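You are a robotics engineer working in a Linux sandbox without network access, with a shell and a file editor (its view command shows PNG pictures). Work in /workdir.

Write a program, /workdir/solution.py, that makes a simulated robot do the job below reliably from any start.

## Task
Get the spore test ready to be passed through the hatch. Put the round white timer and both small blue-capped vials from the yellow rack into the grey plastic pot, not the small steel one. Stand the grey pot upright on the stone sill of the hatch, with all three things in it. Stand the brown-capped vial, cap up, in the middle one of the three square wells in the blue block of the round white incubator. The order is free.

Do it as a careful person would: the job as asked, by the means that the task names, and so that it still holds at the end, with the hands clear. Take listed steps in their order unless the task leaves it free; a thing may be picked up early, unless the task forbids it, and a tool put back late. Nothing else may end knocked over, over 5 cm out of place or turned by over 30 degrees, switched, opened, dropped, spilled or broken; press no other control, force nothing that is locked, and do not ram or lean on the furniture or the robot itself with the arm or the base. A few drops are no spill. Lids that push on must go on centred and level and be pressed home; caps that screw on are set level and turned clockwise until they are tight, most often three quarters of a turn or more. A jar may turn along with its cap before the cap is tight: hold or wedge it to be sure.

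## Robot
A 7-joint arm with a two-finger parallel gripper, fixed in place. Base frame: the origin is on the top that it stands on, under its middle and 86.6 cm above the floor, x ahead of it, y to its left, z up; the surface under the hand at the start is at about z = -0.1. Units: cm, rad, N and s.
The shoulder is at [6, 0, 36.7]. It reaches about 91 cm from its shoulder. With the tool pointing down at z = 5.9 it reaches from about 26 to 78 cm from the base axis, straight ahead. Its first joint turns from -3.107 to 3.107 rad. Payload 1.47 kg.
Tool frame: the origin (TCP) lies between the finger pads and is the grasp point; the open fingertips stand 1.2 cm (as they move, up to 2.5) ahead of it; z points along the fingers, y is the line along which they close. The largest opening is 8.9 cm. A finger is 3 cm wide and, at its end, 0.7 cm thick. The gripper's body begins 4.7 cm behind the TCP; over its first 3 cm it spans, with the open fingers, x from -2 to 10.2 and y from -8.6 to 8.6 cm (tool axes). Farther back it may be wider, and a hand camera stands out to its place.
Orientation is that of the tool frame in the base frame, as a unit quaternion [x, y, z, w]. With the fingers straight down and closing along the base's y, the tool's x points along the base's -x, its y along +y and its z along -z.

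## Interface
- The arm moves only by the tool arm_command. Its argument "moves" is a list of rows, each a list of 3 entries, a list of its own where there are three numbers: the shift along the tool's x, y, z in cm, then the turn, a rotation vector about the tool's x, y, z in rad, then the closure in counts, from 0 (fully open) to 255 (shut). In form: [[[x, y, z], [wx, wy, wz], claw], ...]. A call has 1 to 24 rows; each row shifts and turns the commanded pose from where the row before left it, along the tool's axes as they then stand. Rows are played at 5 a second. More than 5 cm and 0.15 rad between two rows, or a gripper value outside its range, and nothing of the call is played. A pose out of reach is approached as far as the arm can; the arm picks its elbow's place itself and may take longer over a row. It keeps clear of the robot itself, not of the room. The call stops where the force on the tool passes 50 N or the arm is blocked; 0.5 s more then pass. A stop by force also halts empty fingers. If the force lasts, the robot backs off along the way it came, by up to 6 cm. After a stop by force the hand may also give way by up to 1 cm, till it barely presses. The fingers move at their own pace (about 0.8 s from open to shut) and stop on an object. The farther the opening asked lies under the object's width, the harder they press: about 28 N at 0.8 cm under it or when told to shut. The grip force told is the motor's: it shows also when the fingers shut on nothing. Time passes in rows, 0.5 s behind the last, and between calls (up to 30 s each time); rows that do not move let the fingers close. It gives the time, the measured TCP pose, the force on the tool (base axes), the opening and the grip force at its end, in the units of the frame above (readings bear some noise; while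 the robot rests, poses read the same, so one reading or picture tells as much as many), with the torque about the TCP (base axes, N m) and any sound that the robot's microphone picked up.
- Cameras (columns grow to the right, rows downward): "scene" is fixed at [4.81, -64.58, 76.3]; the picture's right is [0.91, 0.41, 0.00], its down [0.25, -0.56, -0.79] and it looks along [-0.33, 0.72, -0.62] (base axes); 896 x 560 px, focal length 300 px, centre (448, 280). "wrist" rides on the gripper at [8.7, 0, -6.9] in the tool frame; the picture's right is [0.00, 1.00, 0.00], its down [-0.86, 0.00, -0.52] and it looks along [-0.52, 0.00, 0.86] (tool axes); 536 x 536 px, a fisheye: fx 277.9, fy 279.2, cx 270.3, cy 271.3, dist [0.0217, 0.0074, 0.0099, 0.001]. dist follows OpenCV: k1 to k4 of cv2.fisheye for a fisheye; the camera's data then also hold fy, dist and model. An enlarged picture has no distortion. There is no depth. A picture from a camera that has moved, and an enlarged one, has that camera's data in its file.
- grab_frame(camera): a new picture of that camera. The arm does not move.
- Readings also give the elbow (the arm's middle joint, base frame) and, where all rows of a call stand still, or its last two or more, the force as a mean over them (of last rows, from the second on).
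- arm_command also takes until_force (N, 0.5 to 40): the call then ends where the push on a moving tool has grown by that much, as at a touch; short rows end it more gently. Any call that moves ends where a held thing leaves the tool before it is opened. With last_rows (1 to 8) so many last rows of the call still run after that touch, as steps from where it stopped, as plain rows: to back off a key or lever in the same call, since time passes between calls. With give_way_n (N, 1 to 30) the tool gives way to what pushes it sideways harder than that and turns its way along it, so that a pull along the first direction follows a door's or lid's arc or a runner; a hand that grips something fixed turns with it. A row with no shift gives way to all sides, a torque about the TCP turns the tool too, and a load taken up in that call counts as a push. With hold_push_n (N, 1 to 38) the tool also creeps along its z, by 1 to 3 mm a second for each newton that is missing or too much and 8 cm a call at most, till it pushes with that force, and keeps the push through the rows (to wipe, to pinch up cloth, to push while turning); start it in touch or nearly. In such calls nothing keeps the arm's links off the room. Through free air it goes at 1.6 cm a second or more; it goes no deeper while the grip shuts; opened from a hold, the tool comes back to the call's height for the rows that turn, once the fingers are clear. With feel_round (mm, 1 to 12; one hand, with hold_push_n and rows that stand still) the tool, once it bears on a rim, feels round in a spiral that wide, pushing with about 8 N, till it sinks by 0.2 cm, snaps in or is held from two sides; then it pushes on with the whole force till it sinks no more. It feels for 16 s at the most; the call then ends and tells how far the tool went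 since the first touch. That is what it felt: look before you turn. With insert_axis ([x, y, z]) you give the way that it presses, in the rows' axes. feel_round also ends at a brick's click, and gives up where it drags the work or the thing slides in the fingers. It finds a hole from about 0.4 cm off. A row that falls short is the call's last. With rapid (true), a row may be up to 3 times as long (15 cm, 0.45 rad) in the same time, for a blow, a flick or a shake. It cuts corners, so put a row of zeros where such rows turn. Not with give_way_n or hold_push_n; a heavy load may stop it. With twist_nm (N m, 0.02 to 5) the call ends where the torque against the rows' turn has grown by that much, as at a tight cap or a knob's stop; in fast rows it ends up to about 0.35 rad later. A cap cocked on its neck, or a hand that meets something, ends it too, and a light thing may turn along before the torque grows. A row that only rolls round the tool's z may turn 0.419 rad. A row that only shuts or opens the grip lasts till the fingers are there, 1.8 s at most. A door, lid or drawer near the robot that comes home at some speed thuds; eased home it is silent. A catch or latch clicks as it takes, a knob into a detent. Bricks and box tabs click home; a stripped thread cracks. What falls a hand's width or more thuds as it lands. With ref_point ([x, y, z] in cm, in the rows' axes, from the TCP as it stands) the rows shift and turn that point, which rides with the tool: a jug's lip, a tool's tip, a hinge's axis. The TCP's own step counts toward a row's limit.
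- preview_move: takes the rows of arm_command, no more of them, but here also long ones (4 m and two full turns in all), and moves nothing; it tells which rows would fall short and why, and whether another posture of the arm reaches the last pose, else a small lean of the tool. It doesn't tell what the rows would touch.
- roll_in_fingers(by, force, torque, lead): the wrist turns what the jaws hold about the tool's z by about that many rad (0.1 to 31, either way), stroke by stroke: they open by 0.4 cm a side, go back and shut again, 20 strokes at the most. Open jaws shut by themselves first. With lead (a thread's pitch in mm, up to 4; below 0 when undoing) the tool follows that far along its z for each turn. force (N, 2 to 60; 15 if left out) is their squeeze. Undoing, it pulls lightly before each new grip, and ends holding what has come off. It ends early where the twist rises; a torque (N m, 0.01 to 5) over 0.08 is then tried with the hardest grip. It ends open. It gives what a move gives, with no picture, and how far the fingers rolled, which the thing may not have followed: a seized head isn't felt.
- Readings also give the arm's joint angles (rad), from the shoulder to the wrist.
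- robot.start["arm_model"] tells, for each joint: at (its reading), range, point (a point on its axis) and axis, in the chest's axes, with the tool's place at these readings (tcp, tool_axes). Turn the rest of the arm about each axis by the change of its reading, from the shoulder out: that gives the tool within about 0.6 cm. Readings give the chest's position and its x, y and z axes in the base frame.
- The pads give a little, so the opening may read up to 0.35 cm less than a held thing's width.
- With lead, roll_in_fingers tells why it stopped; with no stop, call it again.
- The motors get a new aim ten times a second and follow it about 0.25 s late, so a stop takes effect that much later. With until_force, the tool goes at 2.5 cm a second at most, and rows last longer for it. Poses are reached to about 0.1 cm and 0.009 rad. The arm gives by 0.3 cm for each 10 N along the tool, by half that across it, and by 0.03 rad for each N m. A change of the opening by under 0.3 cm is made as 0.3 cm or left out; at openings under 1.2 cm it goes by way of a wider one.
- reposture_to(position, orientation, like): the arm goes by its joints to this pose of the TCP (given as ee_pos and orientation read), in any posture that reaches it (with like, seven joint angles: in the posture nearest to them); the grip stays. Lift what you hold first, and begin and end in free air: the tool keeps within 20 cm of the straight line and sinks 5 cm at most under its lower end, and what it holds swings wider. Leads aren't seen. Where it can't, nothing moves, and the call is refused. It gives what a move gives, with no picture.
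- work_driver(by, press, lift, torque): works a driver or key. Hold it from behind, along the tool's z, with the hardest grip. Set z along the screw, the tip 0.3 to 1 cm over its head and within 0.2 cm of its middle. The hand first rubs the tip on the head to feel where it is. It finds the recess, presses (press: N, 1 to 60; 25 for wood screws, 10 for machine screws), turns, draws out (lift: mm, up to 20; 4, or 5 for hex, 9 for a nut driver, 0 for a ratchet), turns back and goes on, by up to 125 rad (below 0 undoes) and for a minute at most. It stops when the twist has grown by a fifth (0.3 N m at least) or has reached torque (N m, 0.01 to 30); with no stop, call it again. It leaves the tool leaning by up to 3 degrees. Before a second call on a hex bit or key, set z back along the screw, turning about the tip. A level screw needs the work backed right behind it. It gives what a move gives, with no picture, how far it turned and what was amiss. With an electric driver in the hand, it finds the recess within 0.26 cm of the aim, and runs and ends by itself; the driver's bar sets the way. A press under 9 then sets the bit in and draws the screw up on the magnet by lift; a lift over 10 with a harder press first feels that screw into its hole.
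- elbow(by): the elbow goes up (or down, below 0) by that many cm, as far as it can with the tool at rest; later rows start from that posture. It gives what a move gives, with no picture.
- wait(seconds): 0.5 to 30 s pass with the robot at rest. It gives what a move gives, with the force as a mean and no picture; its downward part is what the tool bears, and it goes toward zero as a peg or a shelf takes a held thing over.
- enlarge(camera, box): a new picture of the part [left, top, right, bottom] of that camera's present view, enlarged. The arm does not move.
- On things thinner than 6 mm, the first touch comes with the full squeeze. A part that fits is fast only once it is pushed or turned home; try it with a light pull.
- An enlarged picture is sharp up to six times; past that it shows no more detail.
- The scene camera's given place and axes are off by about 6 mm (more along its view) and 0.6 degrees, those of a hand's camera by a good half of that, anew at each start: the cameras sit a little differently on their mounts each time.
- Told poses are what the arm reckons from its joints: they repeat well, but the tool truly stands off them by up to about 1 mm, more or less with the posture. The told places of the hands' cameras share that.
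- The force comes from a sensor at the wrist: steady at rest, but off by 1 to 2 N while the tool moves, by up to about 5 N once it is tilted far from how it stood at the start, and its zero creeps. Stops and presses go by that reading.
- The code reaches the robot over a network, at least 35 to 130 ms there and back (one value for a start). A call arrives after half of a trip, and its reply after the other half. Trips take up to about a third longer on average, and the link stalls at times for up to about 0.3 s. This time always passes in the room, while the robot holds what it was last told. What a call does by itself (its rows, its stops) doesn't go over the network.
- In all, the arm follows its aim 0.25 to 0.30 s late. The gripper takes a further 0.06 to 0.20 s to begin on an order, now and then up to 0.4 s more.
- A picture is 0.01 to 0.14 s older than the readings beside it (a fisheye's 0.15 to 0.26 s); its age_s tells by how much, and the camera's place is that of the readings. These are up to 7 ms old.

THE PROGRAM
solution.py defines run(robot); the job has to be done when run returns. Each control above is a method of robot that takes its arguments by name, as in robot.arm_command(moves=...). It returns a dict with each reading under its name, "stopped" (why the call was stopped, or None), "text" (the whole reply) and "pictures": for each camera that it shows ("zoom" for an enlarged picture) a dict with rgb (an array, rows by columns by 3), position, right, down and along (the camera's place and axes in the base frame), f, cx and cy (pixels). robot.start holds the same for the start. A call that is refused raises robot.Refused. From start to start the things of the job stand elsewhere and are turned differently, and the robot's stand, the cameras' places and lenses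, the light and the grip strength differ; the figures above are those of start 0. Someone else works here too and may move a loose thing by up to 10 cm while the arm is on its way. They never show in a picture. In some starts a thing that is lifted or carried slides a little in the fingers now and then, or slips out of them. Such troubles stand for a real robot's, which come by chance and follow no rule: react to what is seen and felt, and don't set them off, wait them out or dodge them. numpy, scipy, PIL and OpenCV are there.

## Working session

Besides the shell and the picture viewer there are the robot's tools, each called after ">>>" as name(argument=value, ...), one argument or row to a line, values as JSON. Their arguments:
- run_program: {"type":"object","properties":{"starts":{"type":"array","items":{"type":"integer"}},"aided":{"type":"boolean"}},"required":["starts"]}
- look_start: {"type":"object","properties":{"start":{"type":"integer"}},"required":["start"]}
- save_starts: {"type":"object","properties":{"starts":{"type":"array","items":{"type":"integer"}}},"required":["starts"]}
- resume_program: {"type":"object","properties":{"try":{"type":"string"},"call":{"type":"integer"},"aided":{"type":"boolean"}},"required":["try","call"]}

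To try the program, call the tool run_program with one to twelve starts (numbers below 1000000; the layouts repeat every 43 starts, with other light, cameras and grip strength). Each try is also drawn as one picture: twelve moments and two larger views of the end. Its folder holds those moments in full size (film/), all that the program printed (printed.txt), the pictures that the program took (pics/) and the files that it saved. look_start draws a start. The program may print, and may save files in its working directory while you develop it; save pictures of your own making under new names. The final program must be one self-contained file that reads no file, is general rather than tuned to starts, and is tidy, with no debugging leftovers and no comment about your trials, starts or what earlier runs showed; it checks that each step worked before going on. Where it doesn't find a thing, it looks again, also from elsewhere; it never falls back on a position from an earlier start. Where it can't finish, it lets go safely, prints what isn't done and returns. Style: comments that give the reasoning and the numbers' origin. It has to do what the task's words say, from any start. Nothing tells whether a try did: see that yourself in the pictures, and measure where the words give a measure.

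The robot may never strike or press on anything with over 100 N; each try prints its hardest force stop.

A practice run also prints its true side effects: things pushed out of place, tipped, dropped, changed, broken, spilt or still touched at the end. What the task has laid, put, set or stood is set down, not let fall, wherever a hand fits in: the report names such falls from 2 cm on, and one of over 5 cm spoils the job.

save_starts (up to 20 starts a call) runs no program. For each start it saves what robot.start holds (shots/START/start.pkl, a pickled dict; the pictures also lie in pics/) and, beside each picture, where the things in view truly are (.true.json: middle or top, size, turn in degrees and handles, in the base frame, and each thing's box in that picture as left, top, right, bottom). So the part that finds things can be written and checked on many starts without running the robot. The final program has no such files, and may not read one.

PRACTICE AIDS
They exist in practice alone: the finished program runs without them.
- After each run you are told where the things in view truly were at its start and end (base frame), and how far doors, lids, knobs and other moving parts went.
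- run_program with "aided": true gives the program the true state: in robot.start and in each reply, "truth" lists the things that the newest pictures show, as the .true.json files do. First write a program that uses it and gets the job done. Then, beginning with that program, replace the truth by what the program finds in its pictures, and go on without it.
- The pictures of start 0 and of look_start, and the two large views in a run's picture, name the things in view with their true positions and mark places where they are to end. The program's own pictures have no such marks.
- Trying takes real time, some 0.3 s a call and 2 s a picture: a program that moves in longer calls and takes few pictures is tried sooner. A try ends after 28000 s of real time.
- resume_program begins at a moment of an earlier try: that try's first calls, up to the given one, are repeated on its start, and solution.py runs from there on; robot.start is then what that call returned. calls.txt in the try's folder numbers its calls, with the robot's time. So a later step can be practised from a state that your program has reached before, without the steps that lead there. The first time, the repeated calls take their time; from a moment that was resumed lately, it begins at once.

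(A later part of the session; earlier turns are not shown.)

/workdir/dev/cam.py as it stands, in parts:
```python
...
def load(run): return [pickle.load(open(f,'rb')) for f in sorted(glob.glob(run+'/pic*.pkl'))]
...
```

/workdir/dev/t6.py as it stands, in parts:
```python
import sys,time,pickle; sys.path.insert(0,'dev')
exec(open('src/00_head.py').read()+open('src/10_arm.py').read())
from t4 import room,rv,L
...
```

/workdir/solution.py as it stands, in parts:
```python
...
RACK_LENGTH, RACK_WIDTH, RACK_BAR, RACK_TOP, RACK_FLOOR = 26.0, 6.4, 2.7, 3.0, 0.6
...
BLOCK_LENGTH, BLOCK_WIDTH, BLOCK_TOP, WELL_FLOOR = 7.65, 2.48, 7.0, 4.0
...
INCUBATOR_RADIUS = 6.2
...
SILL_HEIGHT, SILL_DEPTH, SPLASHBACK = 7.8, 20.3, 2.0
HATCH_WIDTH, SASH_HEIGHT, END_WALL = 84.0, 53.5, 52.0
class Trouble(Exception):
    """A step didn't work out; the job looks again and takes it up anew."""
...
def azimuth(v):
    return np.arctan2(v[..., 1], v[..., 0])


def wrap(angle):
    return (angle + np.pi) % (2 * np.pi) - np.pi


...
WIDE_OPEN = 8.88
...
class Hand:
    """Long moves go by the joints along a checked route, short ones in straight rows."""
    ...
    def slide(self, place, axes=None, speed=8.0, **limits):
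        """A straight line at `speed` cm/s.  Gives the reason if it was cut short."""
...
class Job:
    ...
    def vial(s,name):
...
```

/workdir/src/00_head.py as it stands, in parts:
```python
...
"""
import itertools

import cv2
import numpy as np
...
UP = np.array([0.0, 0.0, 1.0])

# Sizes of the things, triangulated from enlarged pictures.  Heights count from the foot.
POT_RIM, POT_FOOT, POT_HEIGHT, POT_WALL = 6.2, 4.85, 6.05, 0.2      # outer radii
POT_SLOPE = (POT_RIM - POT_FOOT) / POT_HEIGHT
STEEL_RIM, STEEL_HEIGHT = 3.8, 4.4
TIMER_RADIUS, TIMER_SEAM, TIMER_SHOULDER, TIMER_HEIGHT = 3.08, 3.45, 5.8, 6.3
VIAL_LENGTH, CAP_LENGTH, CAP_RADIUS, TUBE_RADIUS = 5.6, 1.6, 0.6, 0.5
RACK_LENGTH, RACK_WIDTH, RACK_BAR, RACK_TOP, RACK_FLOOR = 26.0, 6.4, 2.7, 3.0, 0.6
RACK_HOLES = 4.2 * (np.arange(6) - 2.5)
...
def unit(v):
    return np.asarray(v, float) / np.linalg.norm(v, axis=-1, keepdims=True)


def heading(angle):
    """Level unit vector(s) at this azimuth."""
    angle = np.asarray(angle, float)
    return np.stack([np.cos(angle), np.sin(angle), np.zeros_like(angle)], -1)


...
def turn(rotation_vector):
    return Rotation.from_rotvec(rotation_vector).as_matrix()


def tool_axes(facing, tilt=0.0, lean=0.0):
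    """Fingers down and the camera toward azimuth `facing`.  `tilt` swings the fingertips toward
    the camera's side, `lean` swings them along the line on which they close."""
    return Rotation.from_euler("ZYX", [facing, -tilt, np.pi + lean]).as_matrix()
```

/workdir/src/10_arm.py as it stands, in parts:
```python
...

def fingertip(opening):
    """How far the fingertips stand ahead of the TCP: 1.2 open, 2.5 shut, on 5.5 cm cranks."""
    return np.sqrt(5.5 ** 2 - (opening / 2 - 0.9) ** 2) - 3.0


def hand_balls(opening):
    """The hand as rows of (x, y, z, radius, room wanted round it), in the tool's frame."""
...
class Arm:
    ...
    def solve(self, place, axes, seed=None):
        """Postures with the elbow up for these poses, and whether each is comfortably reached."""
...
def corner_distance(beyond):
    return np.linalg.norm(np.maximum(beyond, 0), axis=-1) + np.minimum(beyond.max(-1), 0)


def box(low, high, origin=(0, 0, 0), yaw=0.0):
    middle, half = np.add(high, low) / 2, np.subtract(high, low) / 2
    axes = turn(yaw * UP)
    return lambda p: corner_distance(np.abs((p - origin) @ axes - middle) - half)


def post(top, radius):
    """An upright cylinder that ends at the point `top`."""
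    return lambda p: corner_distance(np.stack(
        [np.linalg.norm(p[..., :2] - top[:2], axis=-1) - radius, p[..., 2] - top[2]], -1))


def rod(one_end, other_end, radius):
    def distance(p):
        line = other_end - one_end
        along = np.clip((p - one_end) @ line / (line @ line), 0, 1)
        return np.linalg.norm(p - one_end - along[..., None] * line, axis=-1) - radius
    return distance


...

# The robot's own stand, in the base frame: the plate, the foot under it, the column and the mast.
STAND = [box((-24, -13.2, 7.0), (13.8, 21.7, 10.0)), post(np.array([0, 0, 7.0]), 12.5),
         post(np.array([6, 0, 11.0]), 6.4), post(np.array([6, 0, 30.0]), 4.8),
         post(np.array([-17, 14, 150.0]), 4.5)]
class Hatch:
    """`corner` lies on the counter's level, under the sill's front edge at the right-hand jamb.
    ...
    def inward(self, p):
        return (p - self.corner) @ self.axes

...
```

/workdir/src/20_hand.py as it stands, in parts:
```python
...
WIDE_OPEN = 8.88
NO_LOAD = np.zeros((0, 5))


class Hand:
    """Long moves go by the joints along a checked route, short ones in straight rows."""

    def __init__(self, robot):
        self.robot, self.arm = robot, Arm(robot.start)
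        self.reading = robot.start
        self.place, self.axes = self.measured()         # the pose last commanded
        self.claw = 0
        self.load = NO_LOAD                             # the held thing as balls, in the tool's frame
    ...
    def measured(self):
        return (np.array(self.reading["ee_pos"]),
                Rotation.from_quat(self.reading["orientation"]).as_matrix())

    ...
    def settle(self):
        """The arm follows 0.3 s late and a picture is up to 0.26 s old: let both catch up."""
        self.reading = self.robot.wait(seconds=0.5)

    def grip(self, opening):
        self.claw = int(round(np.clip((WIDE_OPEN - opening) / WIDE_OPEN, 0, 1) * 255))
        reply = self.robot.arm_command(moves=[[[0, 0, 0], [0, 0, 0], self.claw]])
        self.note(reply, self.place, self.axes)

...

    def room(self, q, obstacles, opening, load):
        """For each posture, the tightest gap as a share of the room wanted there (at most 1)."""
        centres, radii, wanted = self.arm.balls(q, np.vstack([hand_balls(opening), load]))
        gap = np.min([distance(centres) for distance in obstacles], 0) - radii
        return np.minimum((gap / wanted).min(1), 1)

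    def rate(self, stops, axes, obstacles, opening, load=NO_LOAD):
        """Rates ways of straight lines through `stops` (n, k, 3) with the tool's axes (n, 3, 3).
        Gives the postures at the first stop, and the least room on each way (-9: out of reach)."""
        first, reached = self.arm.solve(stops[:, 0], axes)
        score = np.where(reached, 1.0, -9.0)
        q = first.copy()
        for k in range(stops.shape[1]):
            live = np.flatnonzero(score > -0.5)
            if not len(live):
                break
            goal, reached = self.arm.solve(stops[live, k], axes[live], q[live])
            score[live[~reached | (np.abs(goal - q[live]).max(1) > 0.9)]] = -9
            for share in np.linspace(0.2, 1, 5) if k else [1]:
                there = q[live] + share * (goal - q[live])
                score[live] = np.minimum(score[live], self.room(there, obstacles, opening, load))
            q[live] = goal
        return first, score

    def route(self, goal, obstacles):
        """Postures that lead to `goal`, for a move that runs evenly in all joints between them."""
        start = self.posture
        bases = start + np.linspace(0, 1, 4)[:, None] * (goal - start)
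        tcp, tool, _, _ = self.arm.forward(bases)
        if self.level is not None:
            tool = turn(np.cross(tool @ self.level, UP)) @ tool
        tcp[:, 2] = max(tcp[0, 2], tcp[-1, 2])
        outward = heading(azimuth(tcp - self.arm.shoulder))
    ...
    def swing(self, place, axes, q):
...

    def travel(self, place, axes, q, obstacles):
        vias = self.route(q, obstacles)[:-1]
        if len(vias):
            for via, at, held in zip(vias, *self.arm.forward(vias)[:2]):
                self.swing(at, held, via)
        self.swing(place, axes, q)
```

```bash
cd /workdir; python - <<'E'
import re
s=open('src/00_head.py').read()
s=s.replace('import itertools\n','import itertools\nfrom collections import Counter, namedtuple\n')
a=s.index('# Sizes of the things'); b=s.index('RACK_LENGTH,')
s=s[:a]+'''# Sizes of the things, triangulated from enlarged pictures.  Heights count from the foot.
POT_RIM, POT_FOOT, POT_HEIGHT = 6.2, 4.85, 6.05         # outer radii, and the height
POT_WALL, POT_FLOOR = 0.45, 0.35                        # thicknesses, as the fingers feel them
POT_SLOPE = (POT_RIM - POT_FOOT) / POT_HEIGHT
TIMER_RADIUS, TIMER_HEIGHT = 3.08, 6.3
VIAL_LENGTH, CAP_LENGTH, CAP_RADIUS, TUBE_RADIUS = 5.6, 1.6, 0.6, 0.5
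'''+s[b:]
s=s.replace('''def tool_axes(facing''','''def frame(axis, side):
    """Right-handed axes with z along `axis` and y as near to `side` as can be."""
    x = unit(np.cross(side, axis))
    return np.column_stack([x, np.cross(axis, x), axis])


def tool_axes(facing''')
open('src/00_head.py','w').write(s)
s=open('src/10_arm.py').read()
a=s.index('def rod('); b=s.index("# The robot's own stand")
s=s[:a]+s[b:]
open('src/10_arm.py','w').write(s)
E
cat > src/15_things.py <<'E'


# ---------------------------------------------------------------------------- the things

# How a thing sits in the fingers: its foot and its axis in the tool's frame, the way by which the
# empty fingers leave it, the openings to take, hold and let go with, and what speaks against it.
Grip = namedtuple("Grip", "foot axis way opening closed release cost")
BACK = np.array([0.0, 0.0, -1.0])


def tilted(tilt):
    """Where "up" is in the tool's frame when the tool is tilted by so much."""
    return np.array([np.sin(tilt), 0.0, -np.cos(tilt)])


class Thing:
    """A round thing, placed by the middle of its underside and the direction of its axis."""

    name = ""
    profile = np.zeros((0, 2))      # (height, radius) along its outside
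    width = (0, 0)                  # the least and most that the opening reads with it in the grip

    def __init__(self, foot, axis=UP):
        self.foot, self.axis = np.array(foot, float), unit(axis)

    def placed(self, foot, axis=UP):
        return type(self)(foot, axis)

    def at(self, height):
        return self.foot + np.multiply.outer(height, self.axis)

    @property
    def middle(self):
        return self.at(self.profile[-1, 0] / 2)

    @property
    def lies(self):
        return self.axis[2] < 0.8

    @property
    def axes(self):
        return frame(self.axis, np.cross(UP, self.axis) + [0, 1e-6, 0])

    def polar(self, p):
        """How far points lie along the axis, and how far from it."""
        height = (p - self.foot) @ self.axis
        return height, np.linalg.norm(p - self.at(height), axis=-1)

    def rings(self, profile=None, count=16):
        round_it = heading(np.arange(count) * 2 * np.pi / count) @ self.axes.T
        return np.vstack([self.at(height) + radius * round_it
                          for height, radius in (self.profile if profile is None else profile)])

    def distance(self, p):
        height, out = self.polar(p)
        return corner_distance(np.stack([out - np.interp(height, *self.profile.T),
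                                         np.maximum(-height, height - self.profile[-1, 0])], -1))

    def tool_poses(self, grip, count=24):
        """The poses of the tool that hold it so: the grip may turn round the thing's axis."""
        spins = turn(np.outer(np.arange(count) * 2 * np.pi / count, UP))
        axes = self.axes @ spins @ frame(grip.axis, [0, 1, 0]).T
        return self.foot - axes @ grip.foot, axes


class Vial(Thing):
    profile = np.array([(0, TUBE_RADIUS), (VIAL_LENGTH - CAP_LENGTH, TUBE_RADIUS),
                        (VIAL_LENGTH - CAP_LENGTH, CAP_RADIUS), (VIAL_LENGTH, CAP_RADIUS)])
    width = (0.7, 1.5)
    colour, tilts, depth = "", (), 0

    @property
    def cap(self):
        return self.at(VIAL_LENGTH - CAP_LENGTH / 2)

    def grips(self):
        # Asking for 0.6 under the cap's width squeezes with about 17 N, not the full 28.
        tip = fingertip(2 * CAP_RADIUS)
        if self.lies:
            # Across the cap with the pads' lowest corner 0.15 above the counter, and aslant, so
            # that a quarter turn stands the vial up with the hand still above it.
            for tilt, cost in ((1.1, 0), (1.3, 0.1), (-0.8, 0.1)):
                corner = np.array([1.5 * np.sign(tilt), 0, tip])
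                cap = corner + 0.42 * tilted(tilt - np.sign(tilt) * np.pi / 2)
                yield Grip(cap - (VIAL_LENGTH - 0.8) * tilted(tilt), tilted(tilt), 6 * BACK, 2.4, 0.6, 2.6, cost)
        else:
            # The fingertips end `depth` under the top of the cap, near their lower corner.
            for rank, tilt in enumerate(self.tilts):
                foot = np.array([-1.1 * np.sin(tilt), 0, tip]) - (VIAL_LENGTH - self.depth) * tilted(tilt)
                yield Grip(foot, tilted(tilt), 6 * tilted(tilt), 3.0, 0.6, self.release, 0.03 * rank)


class BlueVial(Vial):
    """Held high up and let go narrowly: beside the timer the pot is hardly wider than the fingers."""
    name, colour = "blue-capped vial", "blue"
    tilts, depth, release = (0.3, 0.0, 0.6, 0.9, -0.3), 1.15, 1.65


class BrownVial(Vial):
    """The incubator may stand so far off that only a tilted hand reaches it."""
    name, colour = "brown-capped vial", "brown"
    tilts, depth, release = (0.7, 0.85, 0.55, 1.0, 0.3), 1.5, 2.2


class Timer(Thing):
    name = "timer"
    profile = np.array([(0, 3.0), (3.45, TIMER_RADIUS), (5.3, 3.0), (5.9, 2.7), (TIMER_HEIGHT, 1.8)])
    width = (5.6, 6.7)

    def grips(self):
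        # The pads reach down onto the grey base, so that they don't turn the dial.  The timer sits
        # off their middle: it can then stand at one side of the pot while they stay clear of it.
        tip = fingertip(2 * TIMER_RADIUS)
        if self.lies:
            yield Grip(np.array([0, 0, tip - 0.5]) - 1.9 * tilted(1.0), tilted(1.0), 8 * BACK, 8.0, 0, 7.5, 0)
            return
        for tilt, aside in itertools.product((0, 0.2, -0.2, -0.35), (0.7, -0.7)):
            foot = np.array([aside, 0, tip]) - (2.0 + 1.5 * abs(np.sin(tilt)) + aside * np.sin(tilt)) * tilted(tilt)
            yield Grip(foot, tilted(tilt), 7.5 * tilted(tilt), 8.0, 0, 6.8, 0.6 * abs(tilt))


class Pot(Thing):
    name = "grey pot"
    profile = np.array([(0, POT_FOOT), (POT_HEIGHT, POT_RIM)])
    width = (0.2, 1.3)

    def distance(self, p):
        """From its wall, thickened outward so that it can't slip between a finger's test points."""
        height, out = self.polar(p)
        out = out - np.interp(height, *self.profile.T) + POT_WALL
        return corner_distance(np.stack([np.maximum(-out, out - 1.5),
                                         np.maximum(-height, height - POT_HEIGHT)], -1))

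    def holds(self, point):
        height, out = self.polar(point)
        return 0 < height < POT_HEIGHT and out < np.interp(height, *self.profile.T)

    def grips(self):
        # It is wider than the hand opens, so the fingers pinch its wall, 2.6 deep and along its slope.
        lean = np.arctan(POT_SLOPE)
        for tilt, side in itertools.product((0, 0.25, -0.25), (1, -1)):
            skew = turn([0, -tilt, 0])
            axis = skew @ [0, -side * np.sin(lean), -np.cos(lean)]
            outward = skew @ [0, side * np.cos(lean), -np.sin(lean)]
            foot = -0.1 * UP - (POT_RIM - 0.2) * outward - POT_HEIGHT * axis
            yield Grip(foot, axis, 6 * BACK, 2.0, 0, 2.0, abs(tilt))


class SteelPot(Thing):
    name = "steel pot"
    profile = np.array([(0, 3.0), (4.4, 3.8)])


class Bar:
    """The rack or the incubator's block: `centre` is the middle of its top, `yaw` its direction."""

    def __init__(self, centre, yaw):
        self.centre, self.yaw = np.array(centre, float), yaw
E
python - <<'E'
s=open('/workdir/src/20_hand.py').read()
a=s.index('    def room(self'); b=s.index('    def route(self')
s=s[:a]+'''    def room(self, q, obstacles, opening, load):
        return tightness(*self.arm.balls(q, np.vstack([hand_balls(opening), load])), obstacles)

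    def best_way(self, stops, axes, cost, obstacles, opening, load=NO_LOAD):
        """Picks one of n ways of straight lines through `stops` (n, k, 3), each with the tool's
        axes (n, 3, 3) fixed.  Gives None if none is in reach and free."""
        # The hand's place is known without the posture, so it sorts out most ways cheaply.
        balls = np.vstack([hand_balls(opening), load])
        lowest = stops[np.arange(len(stops)), stops[..., 2].argmin(1)]
        room = tightness(lowest[:, None] + balls[:, :3] @ axes.transpose(0, 2, 1), *balls[:, 3:].T, obstacles)
        live = np.argsort(cost - room)[:160]
        live = live[room[live] > LEAST_ROOM]
        first = q = None
        for k in range(stops.shape[1]):
            if not len(live):
                return None
            goal, reached = self.arm.solve(stops[live, k], axes[live], q)
            if q is None:
                first = q = goal
            for share in np.linspace(0.2, 1, 5) if k else [1]:
                room[live] = np.minimum(room[live], self.room(q + share * (goal - q), obstacles, opening, load))
            good = reached & (np.abs(goal - q).max(1) < 0.9) & (room[live] > LEAST_ROOM)
            live, first, q = live[good], first[good], goal[good]
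        if not len(live):
            return None
        # Liked best: the arm in one upright plane, and a wrist that needn't turn far.
        merit = (room[live] - cost[live] - np.abs(first) @ [0, 0, 0.2, 0, 0.1, 0, 0.02]
                 - 0.01 * np.abs(first - self.posture).sum(1))
        best = merit.argmax()
        return Way(live[best], stops[live[best]], axes[live[best]], first[best], merit[best])

'''+s[b:]
s=s.replace('''NO_LOAD = np.zeros((0, 5))

''','''NO_LOAD = np.zeros((0, 5))
LEAST_ROOM = 0.0
Way = namedtuple("Way", "index stops axes posture merit")


def tightness(centres, radii, wanted, obstacles):
    """For each set of balls, the narrowest gap as a share of the room wanted there (at most 1)."""
    gap = np.min([distance(centres) for distance in obstacles], 0) - radii
    return np.minimum((gap / wanted).min(-1), 1)

''')
s=s.replace('''    def travel(self, place, axes, q, obstacles):
        vias = self.route(q, obstacles)[:-1]''','''    def travel(self, way, obstacles):
        """To the first stop of `way`."""
        vias = self.route(way.posture, obstacles)[:-1]''').replace("        self.swing(place, axes, q)\n","        self.swing(way.stops[0], way.axes, way.posture)\n")
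open('/workdir/src/20_hand.py','w').write(s)
E
tail -15 src/20_hand.py
```

```text
            reply = self.robot.reposture_to(position=np.asarray(place).tolist(), like=q.tolist(),
                                            orientation=Rotation.from_matrix(axes).as_quat().tolist())
        except self.robot.Refused as refusal:
            raise Trouble(f"a move was refused ({refusal})")
        stopped = self.note(reply, np.array(place, float), axes)
        if stopped:
            raise Trouble(f"a move was cut short ({stopped})")

    def travel(self, way, obstacles):
        """To the first stop of `way`."""
        vias = self.route(way.posture, obstacles)[:-1]
        if len(vias):
            for via, at, held in zip(vias, *self.arm.forward(vias)[:2]):
                self.swing(at, held, via)
        self.swing(way.stops[0], way.axes, way.posture)
```

```bash
cd /workdir; cat > src/30_view.py <<'E'


# ---------------------------------------------------------------------------- pictures

class View:
    """A picture with its camera.  `fix` corrects the camera's told place and axes (three shifts
    and three turns along its own axes); `screens` are convex sets of points that block the sight."""

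    def __init__(self, picture, fix=np.zeros(6), screens=()):
        self.rgb = picture["rgb"]
        self.focal = np.array([picture["f"], picture.get("fy", picture["f"])])
        self.centre = np.array([picture["cx"], picture["cy"]]) - 0.5    # told from a pixel's corner
        self.bend = np.r_[1, picture["dist"]] if picture.get("model") == "fisheye" else None
        self.told_place = np.array(picture["position"], float)
        self.told_axes = Rotation.from_matrix(
            np.column_stack([picture["right"], picture["down"], picture["along"]])).as_matrix()
        self.correct(fix)

        clear = np.ones(self.rgb.shape[:2], np.uint8)
        if self.bend is not None:                       # the fisheye's corners are dark
            rows, columns = np.indices(clear.shape)
            clear[np.hypot(columns - self.centre[0], rows - self.centre[1]) > 1.08 * self.focal[0]] = 0
        for points in screens:
            outline = np.clip(self.project(points), -1e4, 1e4).astype(np.int32)
            cv2.fillConvexPoly(clear, cv2.convexHull(outline), 0)
        self.clear = cv2.erode(clear, np.ones((5, 5)), borderValue=0).astype(np.float32)

        # In logarithms, shade is a shift of all three colours, and a colour cast a shift of each.
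        # Most of any picture here is grey stone, so its paler pixels give the cast.
        self.colour = np.log(self.rgb.astype(np.float32) + 8)
        tint = (self.colour - self.colour.mean(-1, keepdims=True))[::4, ::4][self.clear[::4, ::4] > 0]
        pale = tint[np.ptp(tint, axis=1) < 0.45]
        if len(pale) > 100:
            self.colour -= np.median(pale, 0)
        self.shade = self.colour.mean(-1)

    def correct(self, fix):
        self.place = self.told_place + self.told_axes @ fix[:3]
        self.axes = self.told_axes @ turn(fix[3:6])

    def bent(self, angle):
        return angle * np.polynomial.polynomial.polyval(angle ** 2, self.bend)

    def project(self, points):
        seen = (points - self.place) @ self.axes
        if self.bend is None:
            scale = 1 / np.maximum(seen[..., 2], 1e-3)
        else:
            aside = np.maximum(np.hypot(seen[..., 0], seen[..., 1]), 1e-9)
            scale = self.bent(np.arctan2(aside, seen[..., 2])) / aside
        return seen[..., :2] * scale[..., None] * self.focal + self.centre

    def rays(self, pixels):
        flat = (pixels - self.centre) / self.focal
        if self.bend is not None:
            aside = np.maximum(np.linalg.norm(flat, axis=-1, keepdims=True), 1e-9)
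            angles = np.linspace(0, 1.5, 500)
            flat = flat * np.tan(np.interp(aside, self.bent(angles), angles)) / aside
        return unit(np.concatenate([flat, np.ones_like(flat[..., :1])], -1)) @ self.axes.T

    def onto(self, pixels, height):
        """Where the rays of these pixels meet the level plane at `height`."""
        rays = self.rays(pixels)
        return self.place + rays * (height - self.place[2]) / np.minimum(rays[..., 2:], -1e-3)

    def sample(self, points, *images):
        """The images' values where the points (rows, columns, 3) show; 0 outside the picture."""
        pixels = np.clip(self.project(points), -9, 9999).astype(np.float32)
        return [cv2.remap(image, pixels, None, cv2.INTER_LINEAR) for image in images]


def hand_screens(opening):
    """What the hand hides from its own camera, as convex sets of points in the tool's frame."""
    half, tip = opening / 2, fingertip(opening)
    finger = [(half - 0.1, tip + 0.1), (half + 0.9, tip + 0.1), (half + 1.4, tip - 3.6), (half - 0.1, tip - 3.6)]
    linkage = [(half - 0.1, tip - 3.0), (half + 1.6, tip - 3.0), (half + 4.3, tip - 6.0), (5.5, -8), (0.8, -5)]
    parts = [[(x, side * y, z) for x in (-1.6, 1.6) for y, z in part]
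             for part in (finger, linkage) for side in (-1, 1)]
    body = [(x, y, z) for x, z in ((2.4, -4.6), (2.4, -8), (-2, -4.6)) for y in np.linspace(-5, 5, 7)]
    return [np.array(part, float) for part in parts + [body]]


class Eyes:
    def __init__(self, robot, hand):
        self.robot, self.hand = robot, hand
        self.fix = np.zeros(6)
        self.first, self.first_pose = View(robot.start["pictures"]["wrist"]), hand.measured()

    def view(self, picture, screens):
        place, axes = self.hand.measured()
        return View(picture, self.fix, [place + part @ axes.T for part in hand_screens(self.hand.opening)]
                    + list(screens))

    def snap(self, screens=()):
        self.hand.settle()
        return self.view(self.robot.grab_frame(camera="wrist")["pictures"]["wrist"], screens)

    def zoom(self, point, size, screens=()):
        """An enlarged picture, `size` cm wide at `point`."""
        self.hand.settle()
        place, axes = self.hand.measured()
        # The camera rides on the hand, so the first picture tells where in it the point shows.
        same = self.first_pose[0] + self.first_pose[1] @ ((point - place) @ axes)
        half = np.clip(self.first.focal[0] * size / 2 / np.linalg.norm(same - self.first.place), 45, 200)
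        middle = np.clip(self.first.project(same), half, np.array(self.first.rgb.shape[1::-1]) - half)
        reply = self.robot.enlarge(camera="wrist", box=[int(v) for v in np.r_[middle - half, middle + half]])
        return self.view(reply["pictures"]["zoom"], screens)
E
cat > dev/lib.py <<'E'
import sys,os,glob,json,pickle,time
os.chdir('/workdir')
for _f in sorted(glob.glob('src/*.py')): exec(compile(open(_f).read(),_f,'exec'))
np.set_printoptions(precision=2,suppress=True,linewidth=180)
LAY=pickle.load(open('dev/layouts.pkl','rb'))
def start(i): return pickle.load(open(f'shots/{i}/start.pkl','rb'))
def picture(png):
    P=json.load(open(png[:-4]+'.json')); P['rgb']=np.ascontiguousarray(cv2.imread(png)[...,::-1]); return P
def sheet(ims,cols,out='dev/m1.png',scale=1.0):
    ims=[np.dstack([i]*3) if i.ndim==2 else i for i in ims]
    h=max(i.shape[0] for i in ims); w=max(i.shape[1] for i in ims); rows=(len(ims)+cols-1)//cols
    M=np.zeros((rows*h,cols*w,3),np.uint8)
    for k,i in enumerate(ims): M[k//cols*h:k//cols*h+i.shape[0],k%cols*w:k%cols*w+i.shape[1]]=np.clip(i,0,255)
    if scale!=1: M=cv2.resize(M,None,fx=scale,fy=scale,interpolation=cv2.INTER_AREA if scale<1 else cv2.INTER_CUBIC)
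    cv2.imwrite(out,M[...,::-1])
def tool_of(P):
    C=np.column_stack([P['right'],P['down'],P['along']]); M=np.column_stack([[0,1,0],[-0.856,0,-0.517],[-0.517,0,0.856]])
    A=C@M.T; return np.array(P['position'])-A@[8.64,-0.13,-6.76],A
E
cat > dev/t7.py <<'E'
exec(open('/workdir/dev/lib.py').read())
ims=[]
for f,o in (('003',8.88),('012',3.0),('024',1.2),('040',2.0),('048',0.8),('070',8.0)):
    P=picture(f'runs/010_start2/pics/{f}_wrist.png'); p,A=tool_of(P)
    v=View(P,screens=[p+s@A.T for s in hand_screens(o)])
    im=(255*(v.rgb/255)**0.6); im[v.clear==0]=im[v.clear==0]*0.7+[70,0,0]; ims.append(im)
sheet(ims,3,scale=0.8)
E
python dev/t7.py
```

```text
(no output)
```

View /workdir/dev/m1.png

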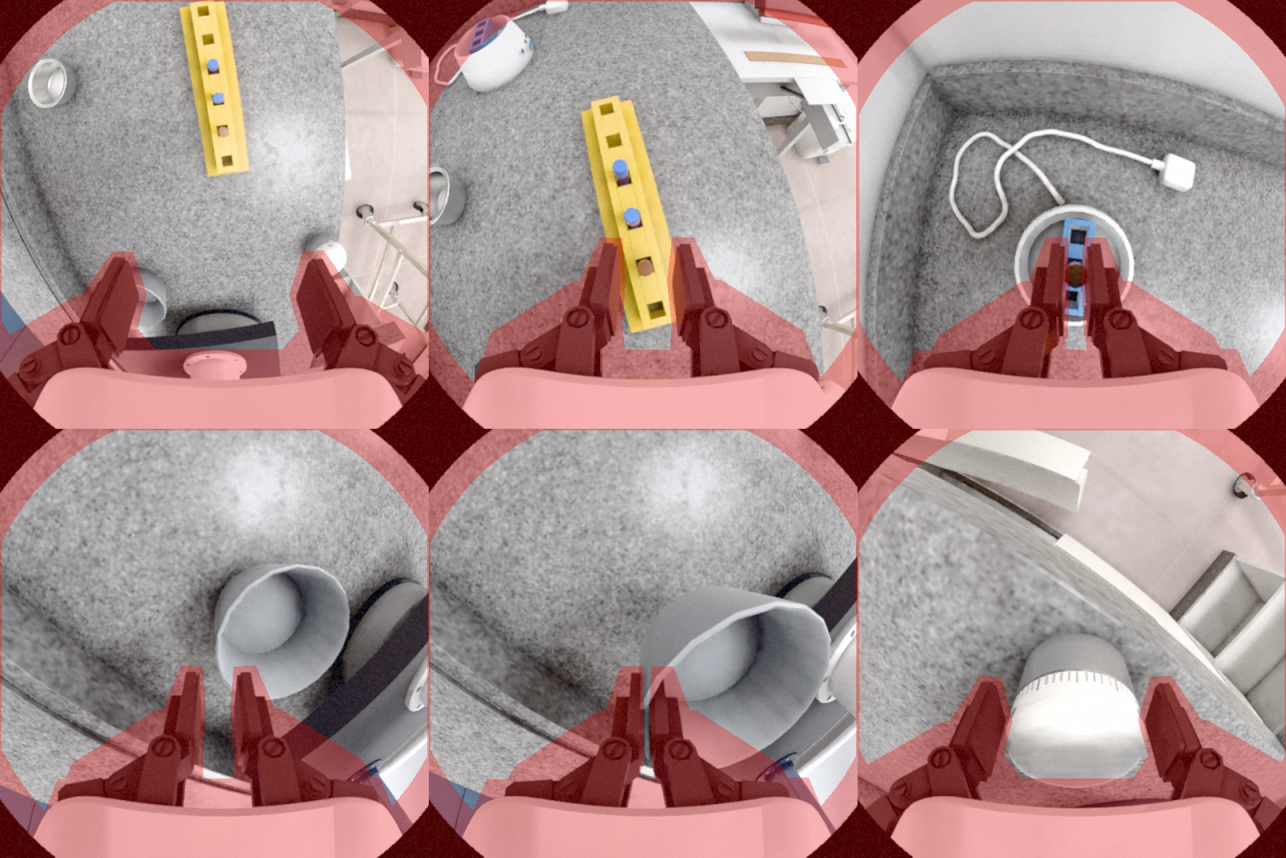

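```bash
cd /workdir; sed -i 's/> 1.08 \* self.focal\[0\]/> 1.14 * self.focal[0]/; s/((2.4, -4.6), (2.4, -8), (-2, -4.6))/((2.1, -4.7), (2.1, -8), (-2, -4.7))/; s/(half + 4.3, tip - 6.0), (5.5, -8)/(half + 3.8, tip - 6.0), (5.5, -8)/' src/30_view.py
cat > src/50_job.py <<'E'


# ---------------------------------------------------------------------------- the job

# Where the first pictures are taken from: distance from the shoulder toward the rack, height, and
# the hand's facing and tilt.  The rack stands on the open counter, so there is room above it even
# before the walls are known, and the turns between the pictures calibrate the camera.
SURVEY = ((36, 25, 0.0, 0.1), (38, 22, -1.1, 0.4), (46, 20, 0.2, 0.9), (38, 24, 1.2, 0.7), (34, 26, 2.1, 0.6))
Goal = namedtuple("Goal", "foot cost")


class Job:
    def __init__(self, robot):
        self.robot, self.hand = robot, Hand(robot)
        self.eyes = Eyes(robot, self.hand)
        self.bearing = self.counter = self.hatch = self.rack = self.block = None
        self.bare = np.zeros((0, 3))                    # places on the counter with nothing on them
        self.things = []
        self.held = self.grip = None
        self.riders = []                                # what lies in the held thing
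        self.failures = Counter()
        self.shunned = []                               # grasps that failed: (place, closing line)

    # ------------------------------------------------------------------------ what is where

    def all(self, kind):
        return [thing for thing in self.things if isinstance(thing, kind)]

    def one(self, kind):
        return next(iter(self.all(kind)), None)

    def contents(self, thing):
        return [other for other in self.things
                if isinstance(thing, Pot) and other is not thing and thing.holds(other.middle)]

    def well(self):
        return self.block.centre - (BLOCK_TOP - WELL_FLOOR) * UP

    def in_well(self, vial):
        # The well lets a vial lean by 13 degrees at most, which puts its cap 0.9 off the middle.
        off = vial.cap - self.well() - (VIAL_LENGTH - CAP_LENGTH / 2) * UP
        return np.linalg.norm(off[:2]) < 1.1 and abs(off[2]) < 0.9

    def on_sill(self, pot):
        x, y, z = self.hatch.inward(pot.foot)
        return (pot.axis[2] > 0.99 and abs(z - SILL_HEIGHT) < 1
                and -HATCH_WIDTH + 8 < x < -8 and POT_FOOT + 2 < y < SILL_DEPTH - POT_FOOT)

    def obstacles(self, *without):
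        # The counter is told half a centimetre low: fingertips must come close to it.
        floor = 10 if self.counter is None else self.counter - 0.5
        found = STAND + [lambda p: p[..., 2] - floor]
        if self.hatch:
            found += self.hatch.obstacles()
        if self.rack:
            for width, top in ((RACK_BAR, 0), (RACK_WIDTH, RACK_FLOOR - RACK_TOP - 0.5)):
                found.append(box((-RACK_LENGTH / 2, -width / 2, -RACK_TOP), (RACK_LENGTH / 2, width / 2, top),
                                 self.rack.centre, self.rack.yaw))
        if self.block:
            found.append(post(self.block.centre, INCUBATOR_RADIUS))
        gone = [*without, self.held, *self.riders]
        return found + [thing.distance for thing in self.things if thing not in gone]

    # ------------------------------------------------------------------------ looking

    def go(self, place, axes):
        way = self.hand.best_way(place[None, None], axes[None], np.zeros(1), self.obstacles(),
                                 self.hand.opening, self.hand.load)
        if way:
            self.hand.travel(way, self.obstacles())
        return way

    def look_at(self, point, size=None, slant=0.55, distance=22, count=2):
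        """Pictures of `point` from `count` sides, about `slant` off the vertical; enlarged to
        `size` cm if that is given."""
        hand, views = self.hand, []
        # The point is to show clear of the fingers, or, with an empty hand, just ahead of them.
        aims = (0.13,) if self.held else (0.13, 0.42)
        facings, slants, aims = np.array(list(itertools.product(
            np.arange(16) * np.pi / 8, (-0.45, -0.25, 0, 0.25, 0.45, 0.65), aims))).T
        axes = np.array([tool_axes(*pose) for pose in zip(facings, slants + aims)])
        sights = np.array([-tool @ tilted(aim) for tool, aim in zip(axes, aims)])
        places = point - distance * sights - axes @ CAMERA
        cost = np.abs(np.abs(slants) - slant) + 0.3 * aims
        for _ in range(count):
            way = hand.best_way(places[:, None], axes, cost, self.obstacles(), hand.opening, hand.load)
            if not way:
                break
            hand.travel(way, self.obstacles())
            views.append(self.eyes.zoom(point, size, self.screens()) if size else self.eyes.snap(self.screens()))
            apart = np.arccos(np.clip(sights @ sights[way.index], -1, 1))
            cost = cost + 3 * np.maximum(1.4 * slant - apart, 0)
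        return views

    def screens(self):
        return [self.in_hand().rings()] if self.held else []

    def survey(self):
        """Finds everything afresh."""
        hand = self.hand
        hand.grip(WIDE_OPEN)
        if self.bearing is None:
            self.bearing = azimuth(self.rough_rack() - hand.arm.shoulder)
        views = []
        for reach, height, facing, tilt in SURVEY:
            place = hand.arm.shoulder * [1, 1, 0] + reach * heading(self.bearing) + height * UP
            if self.go(place, tool_axes(self.bearing + facing, tilt)):
                views.append(self.eyes.snap())
        if self.hatch is None:
            self.eyes.fix, self.counter = calibrate(views)
            self.hatch = find_hatch(views, self.counter)
        self.bare = find_bare(views, self.counter)
        self.rack = find_rack(views, self.counter)
        self.block = find_block(views, self.counter)
        self.things = find_round_things(views, self.counter, self.hatch)
        close = self.look_at(self.block.centre, size=14, slant=0.3, distance=18)
        self.block = find_block(close, self.counter, self.block)
        views += close + self.look_at(self.one(Pot).middle, slant=0.25, distance=20)
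        self.things += find_vials(views, self.counter)

    def rough_rack(self):
        return spot_rack([View(picture) for picture in self.robot.start["pictures"].values()])

    def confirm(self, thing):
        """Makes sure from where the hand is that `thing` still stands in its place, and mends
        that place by what little it is off."""
        view = self.eyes.zoom(thing.middle, 3 * thing.profile[:, 1].max() + 5, self.screens())
        seen = refit(thing, [view])
        if seen is None:
            raise Trouble(f"the {thing.name} isn't where it was")
        shift = seen.foot - thing.foot
        for part in [thing] + self.contents(thing):
            part.foot = part.foot + shift
        return shift

    def inspect(self, vial):
        """A vial is small and may lean or lie, so it gets a close look from two sides."""
        seen = fit_vial(self.look_at(vial.middle, size=10), vial, self.counter)
        if seen is None:
            raise Trouble(f"the {vial.name} isn't where it was")
        vial.foot, vial.axis = seen.foot, seen.axis

    # ------------------------------------------------------------------------ choosing a grip

    def way_to_take(self, thing, grip):
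        places, axes = thing.tool_poses(grip)
        cost = 0.5 * np.abs(axes[:, 2, 1] - (0 if thing.lies else grip.axis[1]))
        for place, line in self.shunned:
            cost += 0.4 * (np.linalg.norm(places - place, axis=1) < 4) * (np.abs(axes[:, :, 1] @ line) > 0.85)
        return self.hand.best_way(np.stack([places + axes @ grip.way, places], 1), axes, cost,
                                  self.obstacles(thing), grip.opening)

    def way_to_put(self, thing, grip, goals, drop):
        """Straight down by `drop` onto one of the goals, and away again with open fingers."""
        poses = [thing.placed(goal.foot).tool_poses(grip) for goal in goals]
        places, axes = (np.concatenate(part) for part in zip(*poses))
        cost = np.repeat([goal.cost for goal in goals], len(places) // len(goals))
        return self.hand.best_way(np.stack([places + drop * UP, places, places + axes @ grip.way], 1), axes,
                                  cost, self.obstacles(thing, *self.contents(thing)), grip.release)

    def choose_grip(self, thing, goals, drop):
        """The grip that leaves most room both where the thing is and where it is to go."""
        best, best_merit = None, -np.inf
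        for grip in thing.grips():
            if 2 - grip.cost < best_merit + 0.25:       # it couldn't be much better
                continue
            take = self.way_to_take(thing, grip)
            put = take and goals and self.way_to_put(thing, grip, goals, drop)
            if put and take.merit + put.merit - grip.cost > best_merit:
                best, best_merit = (grip, take), take.merit + put.merit - grip.cost
        if best is None:
            raise Trouble(f"no grip on the {thing.name} has room")
        return best

    # ------------------------------------------------------------------------ taking and putting

    def in_hand(self):
        place, axes = self.hand.measured()
        return self.held.placed(place + axes @ self.grip.foot, axes @ self.grip.axis)

    def holding(self):
        return bool(self.held) and self.held.width[0] < self.hand.opening < self.held.width[1]

    def hold(self, thing, grip):
        """Notes how `thing` sits in the fingers, or with None that they are empty."""
        if thing is not self.held:
            self.riders = self.contents(thing)
        self.held, self.grip = thing, grip
        self.hand.load, self.hand.level = NO_LOAD, None
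        if thing:
            points = thing.placed(grip.foot, grip.axis).rings(count=12)
            self.hand.load = np.column_stack([points, np.zeros(len(points)), np.ones(len(points))])
            self.hand.level = grip.axis if isinstance(thing, Pot) and not thing.lies else None

    def take(self, thing, grip, way):
        hand = self.hand
        hand.grip(grip.opening)
        hand.travel(way, self.obstacles())
        above, place = way.stops + self.confirm(thing)
        hand.slide(above)
        blocked = hand.slide(place, speed=2.5, until_force=5)
        if not blocked:
            hand.grip(grip.closed)
            self.hold(thing, grip)
        if not self.holding():
            self.hold(None, None)
            self.shunned.append((place, way.axes[:, 1]))
            hand.grip(grip.opening)
            hand.slide(above)
            raise Trouble(f"the fingers {'met something beside' if blocked else 'missed'} the {thing.name}")
        # A vial leaves its hole along its own axis; what stands under the edge of the robot's
        # plate comes out from under it.
        up = UP if thing.lies else thing.axis
        if tightness(thing.rings() + 3 * up, 0, 1, STAND) < 0.7:
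            up = unit(up + 1.2 * heading(azimuth(thing.foot)))
        stopped = hand.slide(place + 0.6 * UP, speed=3) or hand.slide(hand.place + 6 * up, speed=5)
        if stopped or not self.holding():
            raise Trouble(f"lifting the {thing.name} failed ({stopped})")

    def put(self, goals, drop, sight=None, speed=1.5):
        """Sets the held thing down on one of the goals.  `sight` takes a fresh look at what the
        goals belong to and tells how far that is off."""
        hand, thing = self.hand, self.held
        way = self.way_to_put(thing, self.grip, goals, drop)
        if not way:
            raise Trouble(f"there is no room to put the {thing.name}")
        hand.travel(way, self.obstacles())
        foot = way.stops[1] + way.axes @ self.grip.foot + (sight() if sight else 0)

        # It may have slid in the fingers on the way.
        expected = self.in_hand()
        seen = fit_held(self.eyes.zoom(expected.middle, 3 * thing.profile[:, 1].max() + 3), expected, hand.measured())
        if seen:
            place, axes = hand.measured()
            self.hold(thing, self.grip._replace(foot=(seen.foot - place) @ axes, axis=seen.axis @ axes))
        axes = turn(np.cross(hand.axes @ self.grip.axis, UP)) @ hand.axes
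        place = foot - axes @ self.grip.foot
        hand.slide(place + drop * UP, axes)

        touched = (hand.slide(place + 0.6 * UP, speed=speed, until_force=4)
                   or hand.slide(place - 1.2 * UP, speed=0.6, until_force=4))
        if not self.holding():
            raise Trouble(f"the {thing.name} slipped out of the fingers")
        if not touched or hand.place[2] > place[2] + 1.3:
            hand.slide(place + drop * UP, speed=4)
            raise Trouble(f"the {thing.name} didn't come to rest where it should")

        # Whatever it holds has come along.
        before = thing.placed(thing.foot, thing.axis)
        spin = self.hand.axes @ self.taken_with.T
        for rider in self.riders:
            rider.foot, rider.axis = foot + spin @ (rider.foot - before.foot), spin @ rider.axis
        thing.foot, thing.axis = foot, UP
        grip = self.grip
        hand.grip(grip.release)
        self.hold(None, None)
        hand.slide(hand.place + hand.axes @ grip.way, speed=4)

    def carry(self, thing, goals, drop, **how):
        self.take(thing, *self.choose_grip(thing, goals, drop))
        self.taken_with = self.hand.axes
        self.put(goals, drop, **how)
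        self.confirm(thing)

    # ------------------------------------------------------------------------ the steps

    def free_spots(self, thing):
        """Bare places on the counter, near where the thing is."""
        others = self.obstacles(thing, *self.contents(thing))
        need = thing.profile[:, 1].max() + 2.5
        room = tightness(self.bare[:, None] + 5 * UP, need, 1, others[:len(STAND)] + others[len(STAND) + 1:])
        spots = self.bare[room > 0]
        away = np.linalg.norm((spots - thing.foot)[:, :2], axis=1)
        return [Goal(spots[k], 0.01 * away[k]) for k in np.argsort(away)[:60:5]]

    def make_ready(self, thing):
        """What has fallen over is first stood up on the counter."""
        if isinstance(thing, Vial):
            self.inspect(thing)
        if thing.lies:
            self.carry(thing, self.free_spots(thing), 2.5)
            if isinstance(thing, Vial):
                self.inspect(thing)

    def incubate(self, vial):
        def sight():
            seen = find_block([self.eyes.zoom(self.block.centre, 12, self.screens())], self.counter, self.block)
            if seen is None:
                raise Trouble("the incubator isn't where it was")
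            shift, self.block = seen.centre - self.block.centre, seen
            return shift

        self.carry(vial, [Goal(self.well(), 0)], BLOCK_TOP - WELL_FLOOR + 1.3, sight=sight, speed=0.6)

    def pack(self, thing):
        # The timer goes to one side of the pot's floor.  That leaves a sickle for the vials, the
        # first of which keeps off its widest place, so that the second finds room as well.
        pot, timer = self.one(Pot), self.one(Timer)
        inside = self.contents(pot)
        radii = (1.2,) if thing is timer else (3.5, 3.75)
        goals = []
        for radius, angle in itertools.product(radii, np.arange(36) * np.pi / 18):
            foot = pot.at(POT_FLOOR) + radius * heading(angle)
            gap = min([other.distance(thing.placed(foot).rings()).min() for other in inside], default=1)
            cost = max(0.7 - gap, 0)
            if inside == [timer]:
                cost += 2 * abs(abs(wrap(angle - azimuth(pot.foot - timer.foot))) - 0.35)
            goals.append(Goal(foot, cost))
        if inside:
            goals = sorted(goals, key=lambda goal: goal.cost)[:30]
        self.carry(thing, goals, POT_HEIGHT + 1.3, sight=lambda: self.confirm(pot))

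    def shelve(self, pot):
        # Near the jamb the sill is in easy reach; the pot goes well in from its edge.
        goals = [Goal(self.hatch.outward([x, 12, SILL_HEIGHT]), 0.01 * abs(x + 20)) for x in (-14, -20, -26, -32)]
        self.carry(pot, goals, 2.0)

    def open_steps(self):
        pot, timer, brown = self.one(Pot), self.one(Timer), self.one(BrownVial)
        steps = [(brown, self.incubate)] if not self.in_well(brown) else []
        steps += [(thing, self.pack) for thing in [timer] + self.all(BlueVial) if thing not in self.contents(pot)]
        if not self.on_sill(pot):
            steps.append((pot, self.shelve))
        return [(thing, step) for thing, step in steps if self.failures[thing.name] < 4]

    def recover(self):
        if self.holding():
            self.put(self.free_spots(self.held), 2.5)
        self.hold(None, None)
        self.robot.wait(seconds=2)

    def work(self):
        for _ in range(6):
            self.survey()
            steps = self.open_steps()
            if not steps:
                return
            for thing, step in steps:
                try:
                    self.make_ready(thing)
                    step(thing)
                except Trouble as trouble:
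                    print(f"Looking again: {trouble}.")
                    self.failures[thing.name] += 1
                    self.recover()
                    break


def run(robot):
    Job(robot).work()
E
python - <<'E'
s=open('/workdir/src/10_arm.py').read()
s=s.replace('''def fingertip(opening):''','''CAMERA = np.array([8.7, 0.0, -6.9])                     # the hand camera, in the tool's frame


def fingertip(opening):''')
open('/workdir/src/10_arm.py','w').write(s)
E
cat > dev/log.py <<'E'

# ---- development harness: logs pictures and truth
import pickle, time
np.set_printoptions(precision=2,suppress=True,linewidth=200)
BLUE=['blue-capped control spore vial','blue-capped processed spore vial']; BROWN='brown-capped processed spore vial'
NAMES={'grey pot':['drip pot'],'timer':['kitchen timer'],'steel pot':['gallipot'],'blue-capped vial':BLUE,'brown-capped vial':[BROWN]}
T={}; PICS=[]; JOB=[None]
class Log:
    def __init__(s,robot):
        s._r=robot; s.start=robot.start; s.Refused=robot.Refused; s.n=0; s.clock=0
        T.update({t['name']:t for t in robot.start.get('truth') or []})
    def __getattr__(s,n):
        def f(**k):
            r=getattr(s._r,n)(**k); s.n+=1; s.clock=r.get('clock',s.clock); J=JOB[0]
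            for t in r.get('truth') or []:
                o=T.get(t['name'])
                if o and 'centre' in t and t['name']!='dial':
                    d=np.linalg.norm(np.subtract(t['centre'],o['centre']))
                    if d>0.25 and not any(t['name'] in NAMES[x.name] for x in s.busy): print('   ! %s moved %.1f t=%s call %d'%(t['name'],d,s.clock,s.n),t['centre'],t['tilt'])
                T[t['name']]=t
            if J and J.held: s.busy=[J.held]+J.riders
            elif r.get('pictures'): s.busy=[]
            if r.get('pictures') and J:
                import inspect
                PICS.append(dict(n=s.n,kind=list(r['pictures'])[0],stack=[x.function for x in inspect.stack(0)[1:8]],opening=J.hand.opening,pose=J.hand.measured(),
                    held=J.held and (J.held.name,J.grip.foot,J.grip.axis),truth=dict(T),fresh=[t['name'] for t in r.get('truth') or []],clock=s.clock))
            snd=[l for l in r['text'].split('\n') if 'sound' in l]
            if (r.get('stopped') and 'as was asked' not in r['stopped']) or snd: print('   [%s] call %d t=%s'%(n,s.n,s.clock),r['stopped'],r.get('ft_force'),snd)
            return r
        return f
    busy=[]
def true_of(thing):
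    c=[T[n] for n in NAMES[thing.name] if n in T]
    if not c: return None
    return min(c,key=lambda t:np.linalg.norm(np.array(t['centre'])-thing.middle))
def wrap_job():
    take0,put0=Job.take,Job.put
    def take(s,thing,grip,way):
        take0(s,thing,grip,way); print('took',thing.name,'t',s.robot.clock,'merit %.2f'%way.merit,'axis',grip.axis,'op',s.hand.opening)
    def put(s,goals,drop,**k):
        th=s.held; w0=s.way_to_put
        def w(*a):
            r=w0(*a); s.last=r; return r
        s.way_to_put=w
        g0=s.hand.grip
        def g(o):
            print('  release',th.name,'merit %.2f'%s.last.merit,'dz %.2f'%(s.in_hand().foot[2]-th.foot[2]),'F',s.hand.reading['ft_force'],'op',s.hand.opening); g0(o)
        s.hand.grip=g
        try: put0(s,goals,drop,**k)
        finally: del s.way_to_put; del s.hand.grip
    Job.take,Job.put=take,put
wrap_job()
def run(robot):
    t=time.process_time(); L=Log(robot); J=JOB[0]=Job(L)
    try: J.work()
    finally:
        pickle.dump(dict(pics=PICS,fix=J.eyes.fix,counter=J.counter),open('log.pkl','wb')); print('end t',L.clock,'calls',L.n,'pics',len(PICS),'cpu %.0f'%(time.process_time()-t))
E
cat > dev/stub.py <<'E'

def tru(kind,n):
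    t=T[n]; c=np.array(t['centre'],float)
    if t['tilt']>30 and issubclass(kind,Vial):
        a=heading(np.radians(t['yaw'])); return kind(c-2.8*a,a)
    c[2]=t['foot_top_z'][0]; return kind(c)
def calibrate(views): return np.zeros(6),T['vial rack']['foot_top_z'][0]
def spot_rack(views): return np.array(T['vial rack']['centre'])
def find_hatch(views,counter):
    yaw=np.radians(T['hatch sill']['yaw']); o=np.array(T['hatch sill']['top']); o[2]=counter
    return Hatch(o+turn(yaw*UP)@[42,-12.3,0],yaw)
def find_bare(views,counter):
    H=JOB[0].hatch; return H.outward([[x,y,0] for x in range(-10,40,2) for y in range(-45,-8,2)])
def find_rack(views,counter): return Bar(np.array(T['vial rack']['centre'])+1.5*UP,np.radians(T['vial rack']['yaw']))
def find_block(views,counter,near=None): return Bar(np.array(T['incubator middle well']['top'])+3*UP,np.radians(T['incubator middle well']['yaw']))
def find_round_things(views,counter,hatch): return [tru(Pot,'drip pot'),tru(Timer,'kitchen timer'),tru(SteelPot,'gallipot')]
def find_vials(views,counter): return [tru(BrownVial,BROWN)]+[tru(BlueVial,n) for n in BLUE]
def refit(thing,views):
    s=tru(type(thing),true_of(thing)['name'])
    if np.linalg.norm(s.foot-thing.foot)>0.15: print('  refit',thing.name,s.foot-thing.foot,true_of(thing)['tilt'])
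    return s if np.linalg.norm(s.foot-thing.foot)<1.5 else None
def fit_vial(views,vial,counter): return refit(vial,views)
def fit_held(view,thing,pose):
    t=true_of(thing); c=thing.at({'timer':1.7}.get(thing.name,thing.profile[-1,0]/2))
    print('  held',thing.name,'off',(np.array(t['centre'])-c)@pose[1],'tilt',t['tilt']); return None
E
cat > dev/build.sh <<'E'
#!/bin/bash
cd /workdir
case $1 in
 stub) cat src/*.py dev/log.py dev/stub.py > solution.py;;
 log) cat src/*.py dev/log.py > solution.py;;
 *) cat src/*.py > solution.py;;
esac
python -m pyflakes solution.py 2>/dev/null | head; python -c "import ast;ast.parse(open('solution.py').read())"; wc -l solution.py
E
chmod +x dev/build.sh; dev/build.sh stub
```

```text
1056 solution.py
```

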